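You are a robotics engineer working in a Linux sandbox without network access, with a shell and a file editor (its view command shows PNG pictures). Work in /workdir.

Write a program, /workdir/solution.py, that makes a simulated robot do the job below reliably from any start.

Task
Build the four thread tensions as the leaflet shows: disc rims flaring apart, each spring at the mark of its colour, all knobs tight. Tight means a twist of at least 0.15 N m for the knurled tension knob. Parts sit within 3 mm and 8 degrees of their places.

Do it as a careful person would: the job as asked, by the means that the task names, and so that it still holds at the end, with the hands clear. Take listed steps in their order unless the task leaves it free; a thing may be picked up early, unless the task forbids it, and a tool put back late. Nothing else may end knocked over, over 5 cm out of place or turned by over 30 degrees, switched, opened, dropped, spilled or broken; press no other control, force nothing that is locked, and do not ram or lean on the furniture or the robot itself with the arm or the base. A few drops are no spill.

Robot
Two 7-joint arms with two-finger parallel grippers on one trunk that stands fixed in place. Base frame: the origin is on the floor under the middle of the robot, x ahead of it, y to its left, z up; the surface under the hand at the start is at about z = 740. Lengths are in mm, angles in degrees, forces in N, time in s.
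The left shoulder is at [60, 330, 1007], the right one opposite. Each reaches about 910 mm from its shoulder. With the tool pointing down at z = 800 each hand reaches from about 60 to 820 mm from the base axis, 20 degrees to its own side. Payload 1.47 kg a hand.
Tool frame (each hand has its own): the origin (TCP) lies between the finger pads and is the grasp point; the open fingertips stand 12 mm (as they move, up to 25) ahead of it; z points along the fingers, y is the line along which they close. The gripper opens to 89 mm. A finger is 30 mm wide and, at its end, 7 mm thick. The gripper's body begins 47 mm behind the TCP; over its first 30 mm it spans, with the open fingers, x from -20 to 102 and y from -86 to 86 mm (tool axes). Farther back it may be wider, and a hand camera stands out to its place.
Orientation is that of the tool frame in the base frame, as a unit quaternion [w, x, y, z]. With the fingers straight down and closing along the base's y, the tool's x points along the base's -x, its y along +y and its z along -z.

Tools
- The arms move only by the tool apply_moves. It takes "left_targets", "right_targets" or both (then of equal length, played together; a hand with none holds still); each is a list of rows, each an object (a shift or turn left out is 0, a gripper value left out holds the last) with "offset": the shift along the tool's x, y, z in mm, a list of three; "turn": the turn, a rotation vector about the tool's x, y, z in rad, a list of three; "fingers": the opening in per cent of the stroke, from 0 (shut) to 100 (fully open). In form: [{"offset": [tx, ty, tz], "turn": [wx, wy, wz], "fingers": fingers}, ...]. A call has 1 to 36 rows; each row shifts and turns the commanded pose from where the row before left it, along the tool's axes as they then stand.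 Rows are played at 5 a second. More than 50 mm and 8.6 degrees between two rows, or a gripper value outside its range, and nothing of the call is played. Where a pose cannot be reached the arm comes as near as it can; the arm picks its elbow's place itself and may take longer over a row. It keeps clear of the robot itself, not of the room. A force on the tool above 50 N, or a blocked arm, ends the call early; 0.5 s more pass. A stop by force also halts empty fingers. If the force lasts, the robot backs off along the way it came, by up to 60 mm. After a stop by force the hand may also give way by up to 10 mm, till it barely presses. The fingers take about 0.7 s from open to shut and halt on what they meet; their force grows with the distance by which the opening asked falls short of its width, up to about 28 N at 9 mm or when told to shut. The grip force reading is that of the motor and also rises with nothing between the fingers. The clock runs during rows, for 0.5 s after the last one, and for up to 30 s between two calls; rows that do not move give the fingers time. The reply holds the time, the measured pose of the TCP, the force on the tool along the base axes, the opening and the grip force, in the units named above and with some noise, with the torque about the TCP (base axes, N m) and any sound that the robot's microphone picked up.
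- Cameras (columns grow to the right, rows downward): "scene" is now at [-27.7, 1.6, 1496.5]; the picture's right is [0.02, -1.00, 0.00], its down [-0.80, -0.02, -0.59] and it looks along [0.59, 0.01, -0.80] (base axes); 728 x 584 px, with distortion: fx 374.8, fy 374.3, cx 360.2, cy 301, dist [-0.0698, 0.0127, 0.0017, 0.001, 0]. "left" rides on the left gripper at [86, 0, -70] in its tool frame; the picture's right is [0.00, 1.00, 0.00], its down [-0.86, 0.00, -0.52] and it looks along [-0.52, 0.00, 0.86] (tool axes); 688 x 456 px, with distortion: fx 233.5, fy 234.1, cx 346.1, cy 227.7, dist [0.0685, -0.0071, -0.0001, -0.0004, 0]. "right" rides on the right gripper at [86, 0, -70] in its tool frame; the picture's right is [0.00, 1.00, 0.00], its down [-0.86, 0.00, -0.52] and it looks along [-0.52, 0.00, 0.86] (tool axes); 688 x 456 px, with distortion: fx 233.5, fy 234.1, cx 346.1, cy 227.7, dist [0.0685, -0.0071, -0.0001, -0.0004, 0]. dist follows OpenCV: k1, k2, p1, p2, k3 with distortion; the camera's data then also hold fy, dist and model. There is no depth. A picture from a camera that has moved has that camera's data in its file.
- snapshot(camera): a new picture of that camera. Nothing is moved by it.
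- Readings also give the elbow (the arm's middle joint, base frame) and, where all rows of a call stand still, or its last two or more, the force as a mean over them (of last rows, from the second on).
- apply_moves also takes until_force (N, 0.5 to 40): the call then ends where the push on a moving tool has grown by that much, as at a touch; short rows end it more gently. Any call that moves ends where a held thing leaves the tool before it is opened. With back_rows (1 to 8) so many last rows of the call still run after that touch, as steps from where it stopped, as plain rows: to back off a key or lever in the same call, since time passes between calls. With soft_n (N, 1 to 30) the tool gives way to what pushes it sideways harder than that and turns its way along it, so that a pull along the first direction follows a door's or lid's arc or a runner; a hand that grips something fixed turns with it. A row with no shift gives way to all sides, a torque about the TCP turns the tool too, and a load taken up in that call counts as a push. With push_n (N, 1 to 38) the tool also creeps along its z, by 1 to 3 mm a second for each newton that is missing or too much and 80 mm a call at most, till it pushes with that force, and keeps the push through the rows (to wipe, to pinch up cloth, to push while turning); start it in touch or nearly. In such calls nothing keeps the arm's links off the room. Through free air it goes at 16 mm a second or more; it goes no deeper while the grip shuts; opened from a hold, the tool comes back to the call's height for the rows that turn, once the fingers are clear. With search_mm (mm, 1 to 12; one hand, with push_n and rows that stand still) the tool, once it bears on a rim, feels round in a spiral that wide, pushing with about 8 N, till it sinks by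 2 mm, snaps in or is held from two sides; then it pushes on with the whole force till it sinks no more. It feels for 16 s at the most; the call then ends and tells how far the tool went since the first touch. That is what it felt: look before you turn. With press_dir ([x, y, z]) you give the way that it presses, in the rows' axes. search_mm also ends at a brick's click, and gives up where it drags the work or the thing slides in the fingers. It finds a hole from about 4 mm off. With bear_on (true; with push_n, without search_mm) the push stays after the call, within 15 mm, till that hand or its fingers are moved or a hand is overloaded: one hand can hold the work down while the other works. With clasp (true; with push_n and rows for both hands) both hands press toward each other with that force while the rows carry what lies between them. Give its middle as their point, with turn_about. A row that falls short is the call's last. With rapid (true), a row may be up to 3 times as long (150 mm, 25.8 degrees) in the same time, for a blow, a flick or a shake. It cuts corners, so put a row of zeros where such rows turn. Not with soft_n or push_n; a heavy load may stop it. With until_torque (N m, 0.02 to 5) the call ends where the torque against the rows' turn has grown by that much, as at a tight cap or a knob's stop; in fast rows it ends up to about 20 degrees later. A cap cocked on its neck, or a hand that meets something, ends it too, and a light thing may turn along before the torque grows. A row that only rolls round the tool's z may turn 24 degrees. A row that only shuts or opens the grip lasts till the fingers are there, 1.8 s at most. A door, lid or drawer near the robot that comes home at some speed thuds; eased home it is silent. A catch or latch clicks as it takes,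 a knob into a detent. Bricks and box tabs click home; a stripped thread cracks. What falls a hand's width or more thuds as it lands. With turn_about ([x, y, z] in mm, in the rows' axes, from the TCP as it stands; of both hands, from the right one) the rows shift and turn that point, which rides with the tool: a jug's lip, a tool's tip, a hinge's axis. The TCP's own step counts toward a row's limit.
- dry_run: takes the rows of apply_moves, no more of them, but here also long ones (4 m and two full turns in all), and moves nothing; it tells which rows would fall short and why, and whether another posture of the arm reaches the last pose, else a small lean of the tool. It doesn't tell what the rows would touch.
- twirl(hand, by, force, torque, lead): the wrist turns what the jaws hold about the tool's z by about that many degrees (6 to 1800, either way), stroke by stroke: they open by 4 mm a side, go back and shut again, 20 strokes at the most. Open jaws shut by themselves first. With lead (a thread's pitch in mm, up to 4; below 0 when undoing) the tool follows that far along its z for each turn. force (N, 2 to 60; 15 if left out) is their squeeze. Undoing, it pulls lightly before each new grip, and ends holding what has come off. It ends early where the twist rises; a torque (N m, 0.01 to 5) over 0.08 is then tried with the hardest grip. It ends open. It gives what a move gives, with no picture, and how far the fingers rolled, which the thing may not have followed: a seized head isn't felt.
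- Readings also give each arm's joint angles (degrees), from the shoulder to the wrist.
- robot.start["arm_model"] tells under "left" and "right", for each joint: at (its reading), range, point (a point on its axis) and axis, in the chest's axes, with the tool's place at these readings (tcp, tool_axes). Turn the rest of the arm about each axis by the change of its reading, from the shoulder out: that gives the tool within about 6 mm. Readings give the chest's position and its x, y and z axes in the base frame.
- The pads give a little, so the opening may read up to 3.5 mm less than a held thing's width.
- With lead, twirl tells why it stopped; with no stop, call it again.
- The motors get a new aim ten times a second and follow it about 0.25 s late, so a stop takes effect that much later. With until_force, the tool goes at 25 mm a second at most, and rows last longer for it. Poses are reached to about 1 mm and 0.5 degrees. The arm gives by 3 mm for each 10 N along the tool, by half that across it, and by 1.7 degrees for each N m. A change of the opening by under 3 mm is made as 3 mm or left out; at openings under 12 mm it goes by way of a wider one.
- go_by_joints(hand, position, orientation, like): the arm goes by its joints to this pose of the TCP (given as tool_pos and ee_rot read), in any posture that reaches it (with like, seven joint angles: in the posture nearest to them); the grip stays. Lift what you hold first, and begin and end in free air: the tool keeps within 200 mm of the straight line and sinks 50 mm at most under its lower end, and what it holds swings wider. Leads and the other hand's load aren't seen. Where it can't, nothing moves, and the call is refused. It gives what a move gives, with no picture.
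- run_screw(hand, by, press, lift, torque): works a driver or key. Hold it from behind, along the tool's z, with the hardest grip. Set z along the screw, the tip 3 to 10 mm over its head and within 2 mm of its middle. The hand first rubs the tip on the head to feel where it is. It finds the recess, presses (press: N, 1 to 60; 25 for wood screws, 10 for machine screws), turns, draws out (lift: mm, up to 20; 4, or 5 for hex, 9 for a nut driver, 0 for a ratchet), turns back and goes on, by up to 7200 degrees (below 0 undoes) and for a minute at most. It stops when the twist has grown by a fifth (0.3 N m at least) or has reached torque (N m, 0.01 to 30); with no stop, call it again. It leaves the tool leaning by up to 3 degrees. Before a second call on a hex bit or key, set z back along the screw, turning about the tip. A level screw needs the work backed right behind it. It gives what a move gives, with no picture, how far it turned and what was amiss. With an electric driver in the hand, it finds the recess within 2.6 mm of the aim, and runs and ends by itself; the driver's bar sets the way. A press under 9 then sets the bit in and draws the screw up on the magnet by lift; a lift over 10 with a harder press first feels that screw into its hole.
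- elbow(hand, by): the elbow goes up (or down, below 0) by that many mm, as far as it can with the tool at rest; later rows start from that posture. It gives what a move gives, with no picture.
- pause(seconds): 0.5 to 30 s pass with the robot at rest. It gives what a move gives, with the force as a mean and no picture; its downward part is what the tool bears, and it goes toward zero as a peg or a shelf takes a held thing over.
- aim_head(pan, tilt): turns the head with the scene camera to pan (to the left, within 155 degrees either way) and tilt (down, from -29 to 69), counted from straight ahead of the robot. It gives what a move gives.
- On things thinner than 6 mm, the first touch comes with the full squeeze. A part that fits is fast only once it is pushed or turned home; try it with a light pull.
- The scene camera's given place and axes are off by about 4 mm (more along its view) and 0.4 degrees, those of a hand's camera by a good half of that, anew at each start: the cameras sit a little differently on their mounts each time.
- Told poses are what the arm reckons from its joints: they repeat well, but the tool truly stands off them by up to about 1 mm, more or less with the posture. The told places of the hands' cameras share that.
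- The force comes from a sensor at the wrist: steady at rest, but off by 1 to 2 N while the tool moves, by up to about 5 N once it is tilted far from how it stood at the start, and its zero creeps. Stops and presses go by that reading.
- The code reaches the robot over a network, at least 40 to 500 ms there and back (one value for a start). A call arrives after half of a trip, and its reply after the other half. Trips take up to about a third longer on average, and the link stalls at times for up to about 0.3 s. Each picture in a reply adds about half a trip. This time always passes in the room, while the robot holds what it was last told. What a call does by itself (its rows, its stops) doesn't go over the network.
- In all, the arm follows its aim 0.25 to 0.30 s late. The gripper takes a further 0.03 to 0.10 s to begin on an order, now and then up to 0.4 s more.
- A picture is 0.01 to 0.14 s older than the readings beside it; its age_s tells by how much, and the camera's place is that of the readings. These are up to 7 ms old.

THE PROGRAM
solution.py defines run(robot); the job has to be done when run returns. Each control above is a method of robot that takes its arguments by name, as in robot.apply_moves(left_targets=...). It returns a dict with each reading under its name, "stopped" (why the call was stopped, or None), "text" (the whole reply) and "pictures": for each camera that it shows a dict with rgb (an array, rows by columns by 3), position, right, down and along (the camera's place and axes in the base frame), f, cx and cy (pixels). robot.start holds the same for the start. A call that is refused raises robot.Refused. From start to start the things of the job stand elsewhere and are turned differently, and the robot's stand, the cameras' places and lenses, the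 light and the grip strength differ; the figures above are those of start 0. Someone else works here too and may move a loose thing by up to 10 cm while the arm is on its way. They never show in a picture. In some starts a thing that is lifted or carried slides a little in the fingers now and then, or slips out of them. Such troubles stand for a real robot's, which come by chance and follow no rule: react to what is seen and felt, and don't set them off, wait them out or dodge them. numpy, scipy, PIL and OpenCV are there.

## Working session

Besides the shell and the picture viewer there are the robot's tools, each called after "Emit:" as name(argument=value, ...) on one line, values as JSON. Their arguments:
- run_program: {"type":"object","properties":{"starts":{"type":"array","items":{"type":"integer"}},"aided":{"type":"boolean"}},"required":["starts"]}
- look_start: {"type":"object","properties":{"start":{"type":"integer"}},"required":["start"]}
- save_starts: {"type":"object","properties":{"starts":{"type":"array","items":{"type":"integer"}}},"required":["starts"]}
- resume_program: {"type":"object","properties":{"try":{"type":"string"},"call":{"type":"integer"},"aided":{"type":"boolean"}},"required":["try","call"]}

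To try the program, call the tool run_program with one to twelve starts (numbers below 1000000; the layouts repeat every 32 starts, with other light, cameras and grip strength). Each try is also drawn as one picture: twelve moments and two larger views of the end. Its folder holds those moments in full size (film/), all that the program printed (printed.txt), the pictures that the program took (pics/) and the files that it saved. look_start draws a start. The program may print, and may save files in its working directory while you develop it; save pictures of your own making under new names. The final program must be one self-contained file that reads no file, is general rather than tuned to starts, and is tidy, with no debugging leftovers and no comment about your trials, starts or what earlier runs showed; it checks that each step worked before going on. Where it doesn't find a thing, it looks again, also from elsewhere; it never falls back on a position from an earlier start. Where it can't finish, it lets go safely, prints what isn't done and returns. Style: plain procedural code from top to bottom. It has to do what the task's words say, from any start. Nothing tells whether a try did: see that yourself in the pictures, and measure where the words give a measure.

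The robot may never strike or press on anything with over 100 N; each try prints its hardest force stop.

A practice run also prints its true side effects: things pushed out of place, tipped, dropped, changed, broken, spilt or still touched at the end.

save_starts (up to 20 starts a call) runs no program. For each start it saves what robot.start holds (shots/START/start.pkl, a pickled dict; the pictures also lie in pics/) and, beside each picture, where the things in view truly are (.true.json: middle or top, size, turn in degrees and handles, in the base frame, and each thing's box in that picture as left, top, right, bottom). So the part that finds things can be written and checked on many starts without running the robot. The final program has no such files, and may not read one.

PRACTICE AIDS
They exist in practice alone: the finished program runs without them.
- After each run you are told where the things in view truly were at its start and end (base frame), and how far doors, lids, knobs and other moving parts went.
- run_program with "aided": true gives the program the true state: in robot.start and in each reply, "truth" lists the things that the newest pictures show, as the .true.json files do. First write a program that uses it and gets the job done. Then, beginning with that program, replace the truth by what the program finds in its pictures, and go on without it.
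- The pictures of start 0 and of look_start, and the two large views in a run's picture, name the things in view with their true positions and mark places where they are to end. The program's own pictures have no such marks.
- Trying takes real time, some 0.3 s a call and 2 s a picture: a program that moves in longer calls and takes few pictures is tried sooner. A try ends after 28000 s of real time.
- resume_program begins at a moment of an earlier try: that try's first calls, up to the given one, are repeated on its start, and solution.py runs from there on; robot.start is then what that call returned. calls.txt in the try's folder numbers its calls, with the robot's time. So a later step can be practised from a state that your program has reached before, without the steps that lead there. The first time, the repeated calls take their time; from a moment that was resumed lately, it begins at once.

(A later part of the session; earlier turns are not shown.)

```bash
cd /workdir; cat > stats.py <<'E'
import json,pickle,glob,collections
import numpy as np
for i in range(32):
    d=pickle.load(open(f'shots/{i}/start.pkl','rb'))
    th={}
    for f in glob.glob(f'shots/{i}/pics/*.true.json'):
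        for t in json.load(open(f))['things']:
            th[(t['name'],tuple(t.get('centre',t.get('top',[]))))]=t
    by=collections.defaultdict(list)
    for (n,c),t in th.items(): by[n].append(tuple(int(x) for x in c))
    print(i,'L',d['left_tool_pos'],d['left_ee_rot'],'R',d['right_tool_pos'],d['right_ee_rot'],d['head pan, tilt'],d['chest position'])
    for n in by:
        if 'disc' in n:
            y=[t['yaw'] for (m,c),t in th.items() if m==n]
            print('   ',n,len(by[n]),np.mean(by[n],0).round(),y[0])
        else: print('   ',n,sorted(by[n]))
E
python3 stats.py
```

```text
0 L [474.4, 383.2, 1080.4] [0.0, 0.001, 1.0, 0.001] R [458.0, -70.0, 1010.7] [0.001, 0.0, 1.0, 0.0] [1.2, 53.5] [0.0, 0.1, 1007.2]
    spacer bush [(454, 138, 748), (473, 332, 748), (512, 262, 748), (697, 283, 748)]
    steel tension disc 4 [660.  41. 778.] -94.0
    brass tension disc 4 [723.  37. 778.] -94.0
    tension spring [(560, 230, 752), (629, 358, 752), (648, 280, 752), (656, 221, 752)]
1 L [412.5, 210.2, 1089.4] [0.001, -0.001, 1.0, 0.0] R [502.1, -92.3, 1032.3] [0.0, -0.001, 1.0, -0.001] [0.0, 49.9] [0.0, 0.0, 1006.9]
    spacer bush [(452, 27, 748), (517, 35, 748), (702, 241, 748), (764, 165, 748)]
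    steel tension disc 4 [690. -26. 778.] -94.0
    brass tension disc 4 [754. -31. 778.] -94.0
    tension spring [(544, 181, 752), (626, 206, 752), (746, 230, 752), (793, 239, 752)]
2 L [429.5, 172.3, 1055.0] [0.0, 0.0, 1.0, 0.0] R [441.4, -138.7, 1042.4] [0.001, -0.001, 1.0, 0.0] [3.9, 56.7] [-0.0, 0.0, 1006.9]
    spacer bush [(337, 14, 748), (442, -127, 748), (574, 259, 748), (648, 189, 748)]
    steel tension disc 4 [ 631. -179.  778.] -91.0
    brass tension disc 4 [ 695. -180.  778.] -91.0
    tension spring [(590, 220, 752), (638, 120, 752), (695, 82, 752), (724, 314, 752)]
3 L [468.2, 234.2, 1033.4] [0.0, 0.0, 1.0, 0.0] R [439.8, -144.8, 1051.4] [0.0, 0.0, 1.0, 0.0] [3.6, 43.3] [-0.0, -0.2, 1007.0]
    spacer bush [(512, -150, 748), (525, 182, 748), (569, 143, 748), (706, 192, 748)]
    steel tension disc 4 [690. -58. 778.] -88.0
    brass tension disc 4 [754. -56. 778.] -88.0
    tension spring [(621, 159, 752), (684, 103, 752), (740, 105, 752), (745, 162, 752)]
4 L [451.1, 420.6, 1101.1] [0.001, 0.0, 1.0, 0.0] R [387.0, -60.4, 1055.4] [0.0, 0.0, 1.0, 0.0] [4.9, 53.8] [0.1, 0.1, 1007.0]
    spacer bush [(330, 241, 748), (379, 159, 748), (458, 37, 748), (721, 419, 748)]
    steel tension disc 4 [667.  68. 778.] -94.0
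    brass tension disc 4 [731.  64. 778.] -94.0
    tension spring [(590, 307, 752), (622, 260, 752), (667, 268, 752), (739, 306, 752)]
5 L [451.7, 211.9, 1076.5] [0.0, -0.001, 1.0, 0.0] R [431.8, -168.4, 1057.8] [0.0, 0.0, 1.0, 0.0] [1.3, 51.9] [-0.2, 0.1, 1007.0]
    spacer bush [(419, -119, 748), (598, 233, 748), (678, 90, 748), (688, 283, 748)]
    steel tension disc 4 [ 654. -114.  778.] -92.0
    brass tension disc 4 [ 718. -115.  778.] -92.0
    tension spring [(476, 266, 752), (632, 102, 752), (639, 152, 752), (714, 207, 752)]
6 L [427.6, 177.2, 1023.7] [0.0, -0.001, 1.0, 0.0] R [428.9, -172.2, 1028.2] [-0.001, -0.002, 1.0, 0.0] [-13.6, 49.0] [0.1, 0.2, 1006.9]
    spacer bush [(411, -64, 748), (434, 29, 748), (509, 105, 748), (637, 162, 748)]
    steel tension disc 4 [ 636. -101.  778.] -93.0
    brass tension disc 4 [ 700. -104.  778.] -93.0
    tension spring [(531, 154, 752), (566, 97, 752), (677, 152, 752), (726, 76, 752)]
7 L [540.9, 348.8, 1039.6] [0.001, 0.0, 1.0, 0.0] R [397.1, -546.3, 1078.4] [-0.001, -0.001, 1.0, 0.001] [2.8, 51.2] [-0.1, 0.2, 1007.0]
    spacer bush [(392, 201, 748), (568, 265, 748), (648, 96, 748), (675, 187, 748)]
    steel tension disc 4 [714.  -8. 778.] -91.0
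    brass tension disc 4 [778.  -9. 778.] -91.0
    tension spring [(584, 304, 752), (610, 195, 752), (782, 279, 752), (796, 155, 752)]
8 L [417.5, 200.7, 1068.9] [0.001, 0.0, 1.0, 0.0] R [445.5, -125.2, 1048.4] [0.0, 0.0, 1.0, 0.0] [4.2, 54.7] [-0.0, 0.1, 1007.1]
    spacer bush [(421, -2, 748), (459, 45, 748), (494, 215, 748), (722, 227, 748)]
    steel tension disc 4 [662. -31. 778.] -86.0
    brass tension disc 4 [726. -26. 778.] -86.0
    tension spring [(488, 174, 752), (561, 190, 752), (612, 283, 752), (710, 186, 752)]
9 L [363.6, 145.7, 1107.1] [0.0, 0.0, 1.0, -0.001] R [419.2, -195.7, 1027.3] [0.0, -0.001, 1.0, 0.001] [-1.9, 48.9] [0.1, 0.0, 1007.0]
    spacer bush [(448, -37, 748), (577, 122, 748), (709, 257, 748), (785, 198, 748)]
    steel tension disc 4 [ 637. -117.  778.] -87.0
    brass tension disc 4 [ 701. -114.  778.] -87.0
    tension spring [(513, 157, 752), (630, 114, 752), (645, 196, 752), (686, 103, 752)]
10 L [381.6, 261.8, 1097.1] [0.0, 0.0, 1.0, 0.0] R [369.6, -130.3, 1096.2] [0.001, -0.001, 1.0, 0.0] [-5.0, 51.6] [0.1, -0.0, 1006.9]
    spacer bush [(417, -99, 748), (612, 190, 748), (629, 275, 748), (677, 212, 748)]
    steel tension disc 4 [664.  -4. 778.] -95.0
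    brass tension disc 4 [727. -10. 778.] -95.0
    tension spring [(658, 158, 752), (679, 262, 752), (713, 210, 752), (733, 305, 752)]
11 L [422.4, 189.0, 1058.3] [0.0, 0.0, 1.0, 0.0] R [419.3, -196.9, 1037.8] [0.001, 0.0, 1.0, 0.001] [-7.8, 57.0] [0.0, 0.0, 1006.8]
    spacer bush [(341, 31, 748), (648, 25, 748), (728, 223, 748), (774, -6, 748)]
    steel tension disc 4 [ 692. -167.  778.] -95.0
    brass tension disc 4 [ 756. -172.  778.] -95.0
    tension spring [(592, 106, 752), (696, 114, 752), (721, 15, 752), (834, 159, 752)]
12 L [356.7, 295.2, 1104.2] [0.0, -0.001, 1.0, 0.0] R [387.3, -58.1, 1090.6] [0.0, 0.0, 1.0, 0.0] [6.4, 51.4] [0.2, -0.1, 1007.0]
    spacer bush [(425, 128, 748), (438, 374, 748), (507, 242, 748), (603, 60, 748)]
    steel tension disc 4 [666.  43. 778.] -92.0
    brass tension disc 4 [730.  41. 778.] -92.0
    tension spring [(426, 247, 752), (563, 280, 752), (680, 410, 752), (682, 230, 752)]
13 L [426.9, 257.1, 1049.3] [0.001, 0.0, 1.0, 0.0] R [463.2, -652.4, 1091.7] [0.0, 0.0, 1.0, 0.0] [-16.2, 54.6] [0.0, -0.1, 1007.0]
    spacer bush [(488, 194, 748), (496, 111, 748), (497, 10, 748), (530, 169, 748)]
    steel tension disc 4 [ 705. -113.  778.] -90.0
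    brass tension disc 4 [ 769. -113.  778.] -90.0
    tension spring [(575, 131, 752), (614, 213, 752), (751, 62, 752), (783, 133, 752)]
14 L [425.4, 182.1, 1044.4] [0.0, 0.0, 1.0, 0.0] R [361.3, -150.9, 1108.0] [0.001, -0.001, 1.0, -0.001] [-9.7, 52.1] [-0.2, -0.0, 1006.9]
    spacer bush [(393, 9, 748), (421, -119, 748), (444, 180, 748), (632, 85, 748)]
    steel tension disc 4 [ 659. -175.  778.] -86.0
    brass tension disc 4 [ 723. -171.  778.] -86.0
    tension spring [(501, 135, 752), (516, 85, 752), (660, 147, 752), (732, 79, 752)]
15 L [396.7, 237.9, 1104.8] [0.001, 0.0, 1.0, 0.0] R [383.1, -80.4, 1101.4] [0.0, 0.0, 1.0, 0.0] [7.7, 46.2] [-0.1, -0.0, 1006.9]
    spacer bush [(379, 61, 748), (420, 213, 748), (593, 199, 748), (828, 265, 748)]
    steel tension disc 4 [654. -27. 778.] -94.0
    brass tension disc 4 [718. -32. 778.] -94.0
    tension spring [(499, 201, 752), (651, 147, 752), (661, 192, 752), (699, 199, 752)]
16 L [413.7, 207.0, 1073.5] [-0.001, 0.0, 1.0, 0.0] R [345.5, -610.7, 1116.0] [0.0, -0.001, 1.0, 0.0] [-14.7, 48.7] [-0.2, 0.1, 1007.0]
    spacer bush [(635, 96, 748), (666, -15, 748), (673, 156, 748), (769, 15, 748)]
    steel tension disc 4 [ 701. -192.  778.] -97.0
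    brass tension disc 4 [ 764. -200.  778.] -97.0
    tension spring [(657, 49, 752), (678, 114, 752), (706, 63, 752), (777, 214, 752)]
17 L [434.0, 160.3, 1011.9] [0.0, -0.001, 1.0, 0.0] R [366.8, -139.2, 1106.3] [0.001, 0.0, 1.0, 0.001] [5.3, 53.5] [0.0, 0.0, 1007.0]
    spacer bush [(375, 5, 748), (407, -91, 748), (447, -3, 748), (536, 215, 748)]
    steel tension disc 4 [661. -16. 778.] -95.0
    brass tension disc 4 [725. -22. 778.] -95.0
    tension spring [(541, 277, 752), (598, 251, 752), (655, 247, 752), (701, 283, 752)]
18 L [359.4, 155.1, 1112.7] [0.001, 0.001, 1.0, 0.0] R [428.2, -175.1, 1060.0] [0.001, -0.001, 1.0, 0.0] [2.1, 52.2] [0.1, 0.1, 1007.1]
    spacer bush [(447, 165, 748), (462, -170, 748), (583, 207, 748), (745, 278, 748)]
    steel tension disc 4 [696. -82. 778.] -91.0
    brass tension disc 4 [760. -83. 778.] -91.0
    tension spring [(683, 254, 752), (688, 146, 752), (767, 81, 752), (843, 228, 752)]
19 L [424.3, 183.7, 1023.9] [-0.001, 0.0, 1.0, 0.001] R [429.5, -173.5, 1021.7] [0.0, -0.001, 1.0, -0.001] [-5.9, 55.3] [0.2, 0.0, 1006.9]
    spacer bush [(295, 34, 748), (465, -120, 748), (640, 249, 748), (708, 98, 748)]
    steel tension disc 4 [640. -66. 778.] -87.0
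    brass tension disc 4 [704. -64. 778.] -87.0
    tension spring [(514, 178, 752), (599, 176, 752), (627, 133, 752), (715, 158, 752)]
20 L [410.6, 214.1, 1095.2] [0.001, 0.001, 1.0, 0.0] R [433.6, -163.5, 1044.4] [0.001, 0.001, 1.0, -0.001] [-6.1, 51.6] [0.0, 0.0, 1006.9]
    spacer bush [(427, 168, 748), (448, 243, 748), (510, 56, 748), (607, 153, 748)]
    steel tension disc 4 [ 708. -117.  778.] -94.0
    brass tension disc 4 [ 772. -121.  778.] -94.0
    tension spring [(589, 227, 752), (739, 86, 752), (761, 206, 752), (865, 263, 752)]
21 L [347.7, 181.3, 1107.0] [-0.001, -0.003, 1.0, 0.002] R [433.3, -164.2, 1011.8] [0.001, 0.0, 1.0, 0.0] [1.9, 54.9] [-0.2, 0.3, 1006.9]
    spacer bush [(365, 210, 748), (410, 51, 748), (554, 193, 748), (608, -170, 748)]
    steel tension disc 4 [672. -23. 778.] -90.0
    brass tension disc 4 [736. -23. 778.] -90.0
    tension spring [(557, 255, 752), (596, 155, 752), (660, 227, 752), (743, 149, 752)]
22 L [372.8, 120.7, 1109.2] [0.0, -0.001, 1.0, 0.0] R [367.9, -134.6, 1107.7] [0.0, 0.0, 1.0, 0.0] [-15.1, 54.4] [0.1, -0.1, 1007.1]
    spacer bush [(364, 16, 748), (392, -26, 748), (415, 69, 748), (745, 131, 748)]
    steel tension disc 4 [638. -87. 778.] -91.0
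    brass tension disc 4 [702. -89. 778.] -91.0
    tension spring [(529, 146, 752), (576, 110, 752), (636, 150, 752), (661, 108, 752)]
23 L [439.7, 143.1, 1040.4] [0.0, -0.001, 1.0, 0.0] R [362.7, -149.2, 1094.9] [0.0, 0.001, 1.0, 0.0] [-9.3, 47.9] [-0.0, -0.1, 1007.1]
    spacer bush [(462, 34, 748), (485, -106, 748), (625, 211, 748), (792, 137, 748)]
    steel tension disc 4 [715. -69. 778.] -84.0
    brass tension disc 4 [779. -62. 778.] -84.0
    tension spring [(581, 134, 752), (692, 98, 752), (747, 216, 752), (754, 164, 752)]
24 L [419.9, 193.2, 1028.3] [0.0, 0.0, 1.0, 0.001] R [435.2, -158.9, 1032.6] [-0.001, 0.0, 1.0, 0.001] [-0.2, 51.2] [-0.1, 0.0, 1007.0]
    spacer bush [(423, -30, 748), (462, 126, 748), (538, 198, 748), (583, 180, 748)]
    steel tension disc 4 [710. -41. 778.] -91.0
    brass tension disc 4 [774. -42. 778.] -91.0
    tension spring [(622, 226, 752), (643, 288, 752), (732, 323, 752), (791, 293, 752)]
25 L [458.5, 364.9, 1067.6] [0.0, 0.0, 1.0, 0.0] R [422.7, -500.2, 1052.9] [0.0, 0.0, 1.0, 0.0] [5.9, 53.0] [0.2, 0.2, 1006.9]
    spacer bush [(394, 248, 748), (426, 70, 748), (566, 333, 748), (713, 411, 748)]
    steel tension disc 4 [663. -13. 778.] -85.0
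    brass tension disc 4 [726.  -7. 778.] -85.0
    tension spring [(486, 288, 752), (671, 162, 752), (673, 329, 752), (708, 173, 752)]
26 L [439.3, 145.3, 1037.1] [0.0, 0.0, 1.0, 0.0] R [355.2, -164.2, 1096.4] [0.001, 0.0, 1.0, -0.001] [-7.1, 41.2] [0.0, 0.0, 1006.9]
    spacer bush [(412, -122, 748), (436, -17, 748), (442, 156, 748), (763, 168, 748)]
    steel tension disc 4 [ 666. -130.  778.] -88.0
    brass tension disc 4 [ 730. -128.  778.] -88.0
    tension spring [(402, 42, 752), (584, 194, 752), (615, 36, 752), (620, 126, 752)]
27 L [385.9, 255.1, 1098.6] [0.0, 0.0, 1.0, 0.0] R [388.7, -52.4, 1065.1] [0.0, -0.001, 1.0, 0.0] [0.0, 51.6] [0.0, -0.1, 1007.0]
    spacer bush [(396, 277, 748), (702, 189, 748), (724, 304, 748), (759, 203, 748)]
    steel tension disc 4 [713. -23. 778.] -90.0
    brass tension disc 4 [777. -23. 778.] -90.0
    tension spring [(596, 200, 752), (697, 251, 752), (750, 156, 752), (828, 305, 752)]
28 L [384.3, 256.9, 1075.8] [0.001, 0.0, 1.0, 0.0] R [374.4, -114.9, 1095.2] [-0.001, 0.0, 1.0, 0.0] [5.7, 54.2] [0.1, 0.1, 1007.1]
    spacer bush [(343, 50, 748), (375, 194, 748), (390, 31, 748), (626, 202, 748)]
    steel tension disc 4 [666.  37. 778.] -86.0
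    brass tension disc 4 [729.  41. 778.] -86.0
    tension spring [(506, 257, 752), (568, 243, 752), (702, 341, 752), (725, 261, 752)]
29 L [442.5, 135.9, 1030.1] [-0.001, 0.0, 1.0, 0.0] R [352.2, -171.6, 1094.4] [0.0, 0.0, 1.0, 0.0] [-0.7, 51.0] [0.0, 0.1, 1006.9]
    spacer bush [(349, 226, 748), (368, 49, 748), (394, -24, 748), (435, -77, 748)]
    steel tension disc 4 [ 650. -129.  778.] -88.0
    brass tension disc 4 [ 714. -126.  778.] -88.0
    tension spring [(497, 121, 752), (572, 75, 752), (620, 55, 752), (667, 127, 752)]
30 L [419.5, 195.8, 1059.7] [0.0, -0.001, 1.0, 0.0] R [373.7, -579.0, 1069.8] [0.0, 0.0, 1.0, 0.0] [-11.0, 53.1] [0.0, -0.1, 1007.0]
    spacer bush [(414, -100, 748), (666, 249, 748), (735, 80, 748), (810, 262, 748)]
    steel tension disc 4 [ 653. -113.  778.] -82.0
    brass tension disc 4 [ 716. -104.  778.] -82.0
    tension spring [(499, 223, 752), (577, 194, 752), (654, 160, 752), (664, 80, 752)]
31 L [390.5, 248.2, 1075.0] [0.001, -0.001, 1.0, 0.0] R [441.0, -140.7, 1014.3] [0.0, 0.0, 1.0, 0.0] [1.8, 52.2] [-0.1, 0.0, 1007.0]
    spacer bush [(462, 21, 748), (473, 288, 748), (550, 187, 748), (773, 253, 748)]
    steel tension disc 4 [662. -96. 778.] -87.0
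    brass tension disc 4 [724. -94. 778.] -87.0
    tension spring [(518, 145, 752), (677, 218, 752), (712, 77, 752), (723, 137, 752)]
```

Emit:
look_start(start=7)

```text
t: 0.0
left_tool_pos: [540.9, 348.8, 1039.6]
left_ee_rot: [0.001, 0.0, 1.0, 0.0]
left_ft_force: [0.0, 0.0, 0.0]
left_wrist_torque: [0.0, 0.0, 0.0]
left_finger_gap: 88.8
left_gripper_force: 0.1
left_joint angles: [-99.0, -19.3, 85.9, 103.9, 19.8, 78.2, 162.5]
left_elbow: [126.0, 246.1, 1285.0]
right_tool_pos: [397.1, -546.3, 1078.4]
right_ee_rot: [-0.001, -0.001, 1.0, 0.001]
right_ft_force: [0.0, 0.0, 0.0]
right_wrist_torque: [0.0, 0.0, 0.0]
right_finger_gap: 88.8
right_gripper_force: 0.1
right_joint angles: [-50.9, -15.8, 15.5, 114.3, 4.2, 81.1, 143.4]
right_elbow: [51.0, -297.0, 1303.2]
chest position: [-0.1, 0.2, 1007.0]
chest axes: [[1.0, 0.0004, 0.0], [-0.0004, 1.0, 0.0], [0.0, 0.0, 1.0]]
head pan, tilt: [2.8, 51.2]
pictures: runs/003_start7/pics/000_scene.png, runs/003_start7/pics/000_right.png, runs/003_start7/pics/000_left.png
```

```bash
cd /workdir; cat > lib0.py <<'E'
import numpy as np, pickle, cv2
from scipy.spatial.transform import Rotation as Rot
S={}
def pose(hand):
    r=S['r']; q=r[hand+'_ee_rot']
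    return np.array(r[hand+'_tool_pos'],float), Rot.from_quat([q[1],q[2],q[3],q[0]]).as_matrix()
def down(yaw=0,pitch=0):
    return Rot.from_euler('z',yaw,degrees=True).as_matrix()@Rot.from_euler('y',-pitch,degrees=True).as_matrix()@np.diag([-1.,1,-1])
def rows_to(p,R,p1,R1,step=40,ang=8):
    rv=Rot.from_matrix(R.T@R1).as_rotvec()
    n=int(max(1,np.ceil(np.linalg.norm(p1-p)/step),np.ceil(np.degrees(np.linalg.norm(rv))/ang)))
    rows=[]
    for i in range(n):
        Ri=R@Rot.from_rotvec(rv*i/n).as_matrix()
        rows.append({'offset':(Ri.T@(p1-p)/n).tolist(),'turn':(rv/n).tolist()})
    return rows
def play(hand,rows,**kw):
    for i in range(0,len(rows),36):
        S['r']=S['robot'].apply_moves(**{hand+'_targets':rows[i:i+36]},**kw)
        if S['r']['stopped']: print('STOP',S['r']['stopped']);break
    return S['r']
def move(hand,p1,R1=None,step=40,fingers=None,**kw):
    p,R=pose(hand)
    if R1 is None:R1=R
    rows=rows_to(p,R,np.array(p1,float),R1,step)
    if fingers is not None: rows[0]['fingers']=fingers
    r=play(hand,rows,**kw)
    q,Q=pose(hand)
    print('move',hand,np.round(p1,1),'err',(q-p1).round(2),np.degrees(Rot.from_matrix(Q@R1.T).as_rotvec()).round(2),'t',r['t'],list(r.get('pictures',{})))
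    return r
def snap(cam,name):
    r=S['robot'].snapshot(camera=cam)
    p=r['pictures'][cam]
    pickle.dump({'pic':p,'r':{k:v for k,v in r.items() if k!='pictures'},'last':{k:v for k,v in S['r'].items() if k!='pictures'}},open(name+'.pkl','wb'))
    cv2.imwrite(name+'.png',p['rgb'][:,:,::-1])
    return r
E
cat lib0.py > solution.py; cat >> solution.py <<'E'
def run(robot):
    S['robot']=robot; S['r']=robot.start
    print([m for m in dir(robot) if not m.startswith('_')])
    r=move('right',[600,40,1000],down(0,30))
    print(r['text'])
    r=snap('right','a1'); print(r['text'])
    move('right',[740,70,950],down(0,40)); snap('right','a2')
    move('right',[760,140,930],down(0,40)); snap('right','a3')
    move('right',[760,0,930],down(0,40)); snap('right','a4')
    move('right',[700,40,900],down(0,0)); snap('right','a5')
    move('right',[655,40,830],down(0,0)); snap('right','a6')
    move('right',[550,40,850],down(0,0)); snap('right','a7')
    move('right',[530,40,830],down(0,0)); snap('right','a8')
    move('right',[450,-190,900],down(0,0)); snap('right','a9')
    move('right',[450,-190,800],down(0,0)); snap('right','a10')
    move('right',[450,-300,1000],down(0,0)); 
    move('left',[600,260,900],down(0,0)); snap('left','b1')
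    move('left',[560,230,800],down(0,0)); snap('left','b2')
    move('left',[512,262,800],down(0,0)); snap('left','b3')
    move('left',[450,400,1000],down(0,0)); snap('scene','c1')
E
```

```text
(no output)
```

Emit:
run_program(starts=[0], aided=true)

```text
start 0: the program ran to its end; ended at 39 s after 29 calls; force stops 0; side effects: none; picture: runs/004_start0/film.png
truly, at the start (base frame, mm): spacer bush middle [697.0, 283.0, 748.0], turned 50.0 degrees; steel tension disc middle [667.0, 137.0, 778.0], turned -94.0 degrees; brass tension disc middle [730.0, 132.0, 778.0], turned -94.0 degrees; tension spring middle [648.0, 280.0, 752.0], turned -108.0 degrees; spacer bush middle [512.0, 262.0, 748.0], turned -172.0 degrees; steel tension disc middle [662.0, 73.0, 778.0], turned -94.0 degrees; brass tension disc middle [726.0, 69.0, 778.0], turned -94.0 degrees; tension spring middle [656.0, 221.0, 752.0], turned 151.0 degrees; spacer bush middle [473.0, 332.0, 748.0], turned -17.0 degrees; steel tension disc middle [657.0, 9.0, 778.0], turned -94.0 degrees; brass tension disc middle [721.0, 5.0, 778.0], turned -94.0 degrees; tension spring middle [629.0, 358.0, 752.0], turned 121.0 degrees; spacer bush middle [454.0, 138.0, 748.0], turned -104.0 degrees; steel tension disc middle [653.0, -54.0, 778.0], turned -94.0 degrees; brass tension disc middle [716.0, -59.0, 778.0], turned -94.0 degrees; tension spring middle [560.0, 230.0, 752.0], turned 90.0 degrees
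truly, at the end (base frame, mm): spacer bush middle [697.0, 283.0, 748.0], turned 50.0 degrees; steel tension disc middle [667.0, 137.0, 778.0], turned -94.0 degrees; brass tension disc middle [730.0, 132.0, 778.0], turned -94.0 degrees; tension spring middle [648.0, 280.0, 752.0], turned -108.0 degrees; spacer bush middle [512.0, 262.0, 748.0], turned -172.0 degrees; steel tension disc middle [662.0, 73.0, 778.0], turned -94.0 degrees; brass tension disc middle [726.0, 69.0, 778.0], turned -94.0 degrees; tension spring middle [656.0, 221.0, 752.0], turned 151.0 degrees; spacer bush middle [473.0, 332.0, 748.0], turned -17.0 degrees; steel tension disc middle [657.0, 9.0, 778.0], turned -94.0 degrees; brass tension disc middle [721.0, 5.0, 778.0], turned -94.0 degrees; tension spring middle [629.0, 358.0, 752.0], turned 121.0 degrees; spacer bush middle [454.0, 138.0, 748.0], turned -104.0 degrees; steel tension disc middle [653.0, -54.0, 778.0], turned -94.0 degrees; brass tension disc middle [716.0, -59.0, 778.0], turned -94.0 degrees; tension spring middle [560.0, 230.0, 752.0], turned 90.0 degrees
['Refused', 'start']
move right [ 600   40 1000] err [ 1.2 -1.8 -0.3] [-0.14 -0.02  0.08] t 2.5 []
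t: 2.5
left_tool_pos: [474.4, 383.2, 1080.4]
left_ee_rot: [0.0, 0.001, 1.0, 0.001]
left_ft_force: [-0.1, 0.0, 0.0]
left_wrist_torque: [0.0, -0.02, 0.0]
left_finger_gap: 88.8
left_gripper_force: 0.0
left_joint angles: [-82.4, -28.9, 58.6, 109.7, 24.3, 86.6, 151.1]
left_elbow: [89.2, 207.0, 1277.2]
right_tool_pos: [601.2, 38.2, 999.7]
right_ee_rot: [0.259, -0.001, 0.966, -0.001]
right_ft_force: [-0.3, 1.4, 0.6]
right_wrist_torque: [-0.21, 0.0, -0.09]
right_finger_gap: 88.8
right_gripper_force: 0.1
right_joint angles: [35.8, 19.0, 3.6, 96.1, -28.5, 44.3, -124.1]
right_elbow: [175.9, -243.2, 1266.9]
right joints allow a turn about the tool's z of: [350.0, -50.0]
chest position: [0.0, 0.1, 1007.2]
chest axes: [[1.0, 0.0, 0.0], [0.0, 1.0, 0.0], [0.0, 0.0, 1.0]]
head pan, tilt: [1.2, 53.5]
taken
move right [740  70 950] err [-1.3  1.5  1. ] [ 0.29  0.01 -0.14] t 5.6 []
move right [760 140 930] err [-2.9 -7.9  1.8] [-0.04  0.01  0.11] t 8.2 []
move right [760   0 930] err [-0.1  1.3 -1. ] [-0.04  0.01  0.11] t 11.4 []
move right [700  40 900] err [ 14.9 -10.6   7.7] [ 0.   -9.87 -0.11] t 14.4 []
move right [655  40 830] err [-0.6 -0.6 -0.6] [ 0.   -0.34 -0.11] t 16.5 []
move right [550  40 850] err [1.  1.1 0.8] [ 0.    0.11 -0.11] t 19.3 []
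move right [530  40 830] err [-0.1 -0.2 -0.2] [0.11 0.   0.46] t 20.9 []
move right [ 450 -190  900] err [-1.3  0.3  0.7] [-0.11  0.   -0.11] t 23.8 []
move right [ 450 -190  800] err [ 0.2 -1.2  0.7] [-0.23  0.11 -0.11] t 26.6 []
move right [ 450 -300 1000] err [ 0.  -0.3 -0.8] [0.46 0.   0.  ] t 29.2 []
move left [600 260 900] err [0.1 0.1 0.6] [0.23 0.23 0.  ] t 31.5 []
move left [560 230 800] err [ 0.3 -0.2  0.3] [-0.34 -0.34  0.  ] t 33.5 []
move left [512 262 800] err [-0.7 -0.4 -0.3] [ 0.23  0.11 -0.11] t 35.5 []
move left [ 450  400 1000] err [-0.3  0.3 -0.4] [-0.34 -0.46  0.  ] t 38.3 []
```

```bash
cd /workdir; ls runs/004_start0 runs/004_start0/*/ ; cat runs/004_start0/calls.txt | cut -c1-200 | head -20
```

```text
runs/004_start0:
a1.pkl
a1.png
a10.pkl
a10.png
a2.pkl
a2.png
a3.pkl
a3.png
a4.pkl
a4.png
a5.pkl
a5.png
a6.pkl
a6.png
a7.pkl
a7.png
a8.pkl
a8.png
a9.pkl
a9.png
b1.pkl
b1.png
b2.pkl
b2.png
b3.pkl
b3.png
c1.pkl
c1.png
calls.txt
film
film.png
pics
printed.txt
solution.py

runs/004_start0/film/:
00_0s.png
01_6s.png
02_6s.png
03_11s.png
04_17s.png
05_24s.png
06_24s.png
07_29s.png
08_35s.png
09_39s.png
10_39s.png
11_39s.png

runs/004_start0/pics/:
000_left.json
000_left.png
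000_right.json
000_right.png
000_scene.json
000_scene.png
002_right.json
002_right.png
005_right.json
005_right.png
007_right.json
007_right.png
010_right.json
010_right.png
012_right.json
012_right.png
015_right.json
015_right.png
017_right.json
017_right.png
019_right.json
019_right.png
022_right.json
022_right.png
024_right.json
024_right.png
028_left.json
028_left.png
030_left.json
030_left.png
033_left.json
033_left.png
035_scene.json
035_scene.png
1 2.5 s apply_moves
2 2.9 s snapshot
3 5.6 s apply_moves
4 5.9 s snapshot
5 8.2 s apply_moves
6 8.6 s snapshot
7 11.4 s apply_moves
8 11.7 s snapshot
9 14.4 s apply_moves
10 14.7 s snapshot
11 16.5 s apply_moves
12 16.9 s snapshot
13 19.3 s apply_moves
14 19.7 s snapshot
15 20.9 s apply_moves
16 21.3 s snapshot
17 23.8 s apply_moves
18 24.1 s snapshot
19 26.6 s apply_moves
20 26.9 s snapshot
```

```bash
cd /workdir; cat > mont.py <<'E'
import sys,cv2,numpy as np
# mont.py out cols scale rot files...
out,cols,sc,rot=sys.argv[1],int(sys.argv[2]),float(sys.argv[3]),int(sys.argv[4])
ims=[cv2.imread(f) for f in sys.argv[5:]]
if rot: ims=[i[::-1,::-1] for i in ims]
ims=[cv2.resize(i,None,fx=sc,fy=sc,interpolation=cv2.INTER_CUBIC if sc>=1 else cv2.INTER_AREA) for i in ims]
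h=max(i.shape[0] for i in ims);w=max(i.shape[1] for i in ims)
rows=(len(ims)+cols-1)//cols
W=np.zeros((rows*h,cols*w,3),np.uint8)
for k,i in enumerate(ims): W[k//cols*h:k//cols*h+i.shape[0],k%cols*w:k%cols*w+i.shape[1]]=i
cv2.imwrite(out,W)
E
R=runs/004_start0; python3 mont.py v/m.png 1 2.2 1 $R/a2.png; python3 mont.py v/m2.png 2 1.2 1 $R/a5.png $R/a6.png $R/a7.png $R/a8.png
```

```text
(no output)
```

View /workdir/v/m.png

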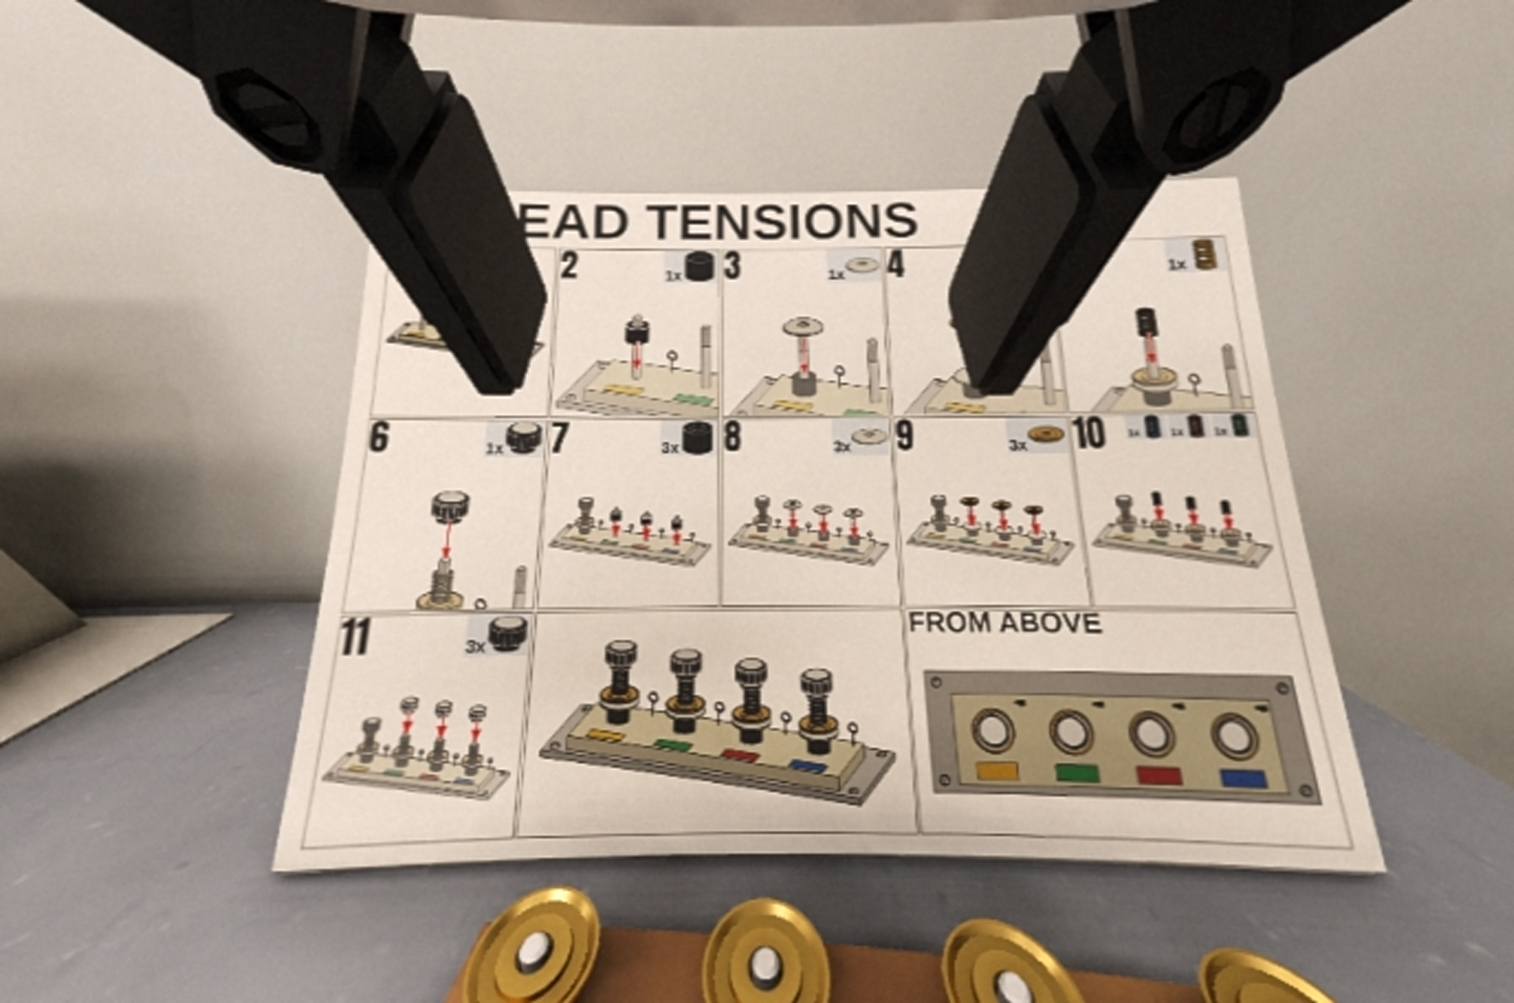

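View /workdir/v/m2.png

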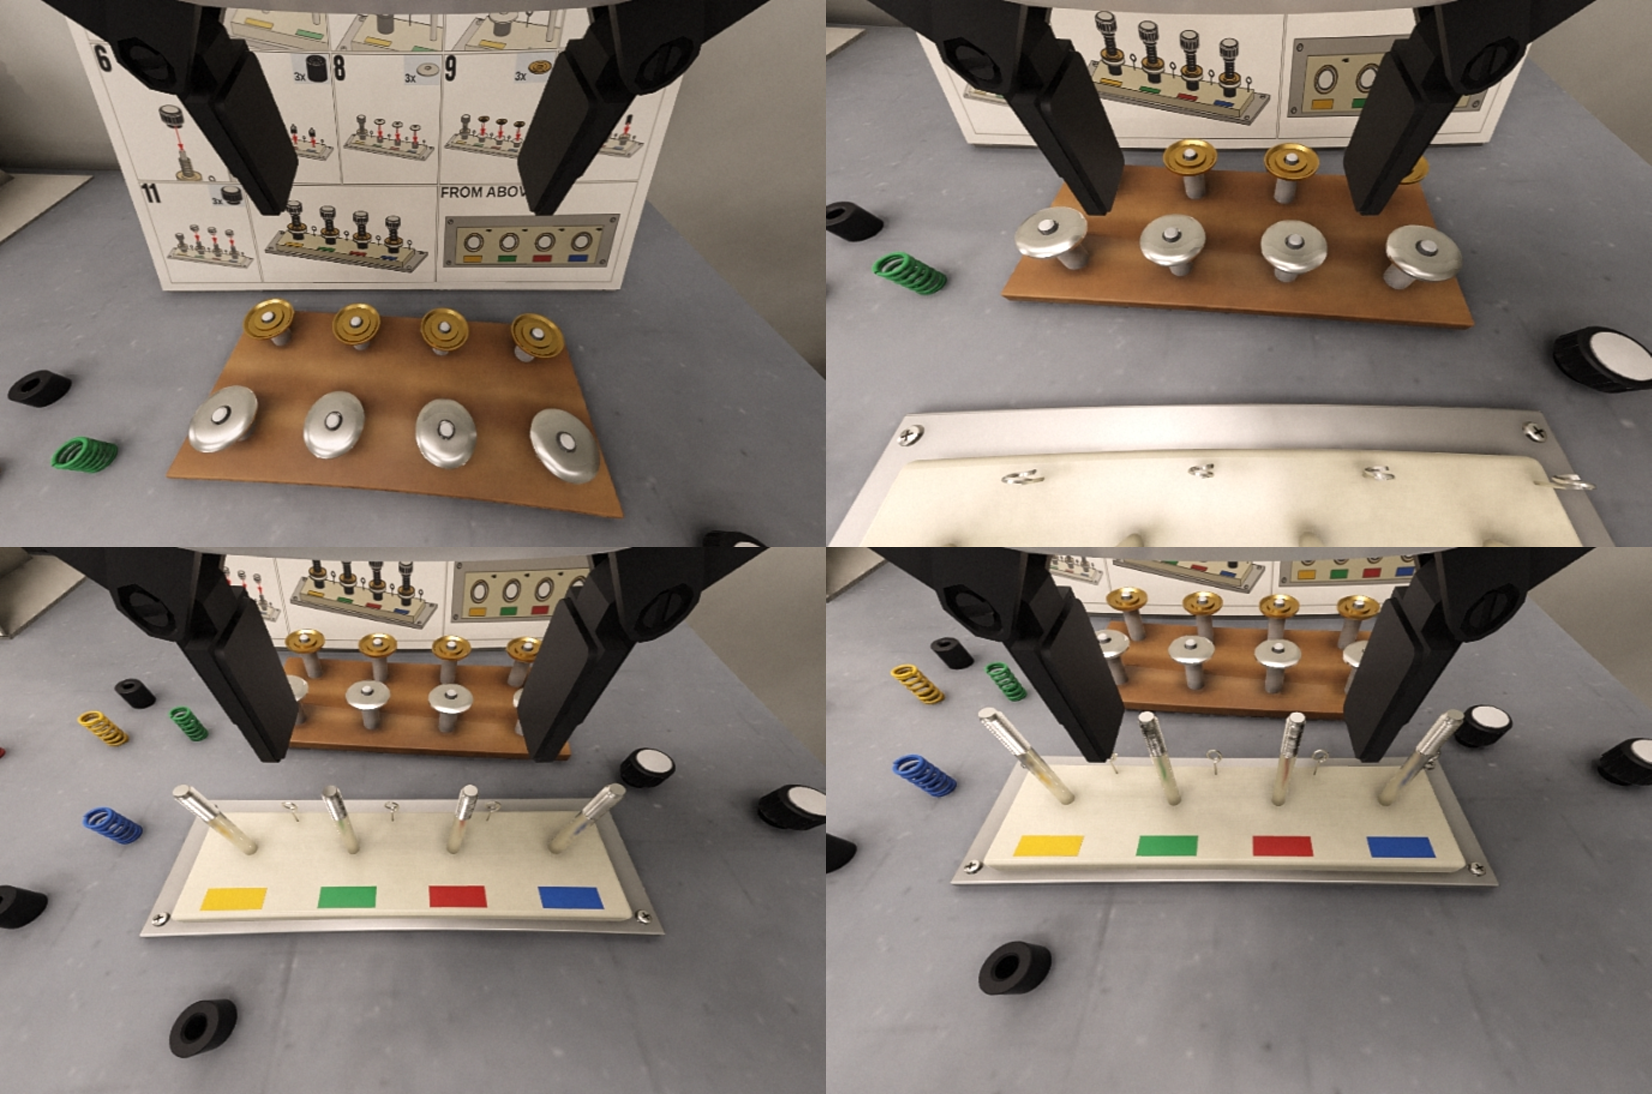

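```bash
cd /workdir; R=runs/004_start0; python3 mont.py v/m.png 1 2.0 1 $R/a3.png $R/a4.png; python3 mont.py v/m2.png 2 1.2 1 $R/a9.png $R/a10.png $R/b1.png $R/b2.png $R/b3.png $R/c1.png; python3 - <<'E'
import json,glob,collections
c=collections.Counter()
for f in glob.glob('shots/*/pics/*.true.json'):
    for t in json.load(open(f))['things']: c[(t['name'],t['tilt'],tuple(t['size']),tuple(t['foot_top_z']))]+=1
print(c)
E
```

```text
Counter({('spacer bush', 0, (20.0, 20.0, 16.0), (740.0, 756.0)): 384, ('steel tension disc', 0, (34.0, 34.0, 4.0), (776.0, 780.0)): 384, ('brass tension disc', 0, (34.0, 34.0, 4.0), (776.0, 780.0)): 384, ('tension spring', 0, (15.0, 15.0, 24.0), (740.0, 764.0)): 384})
```

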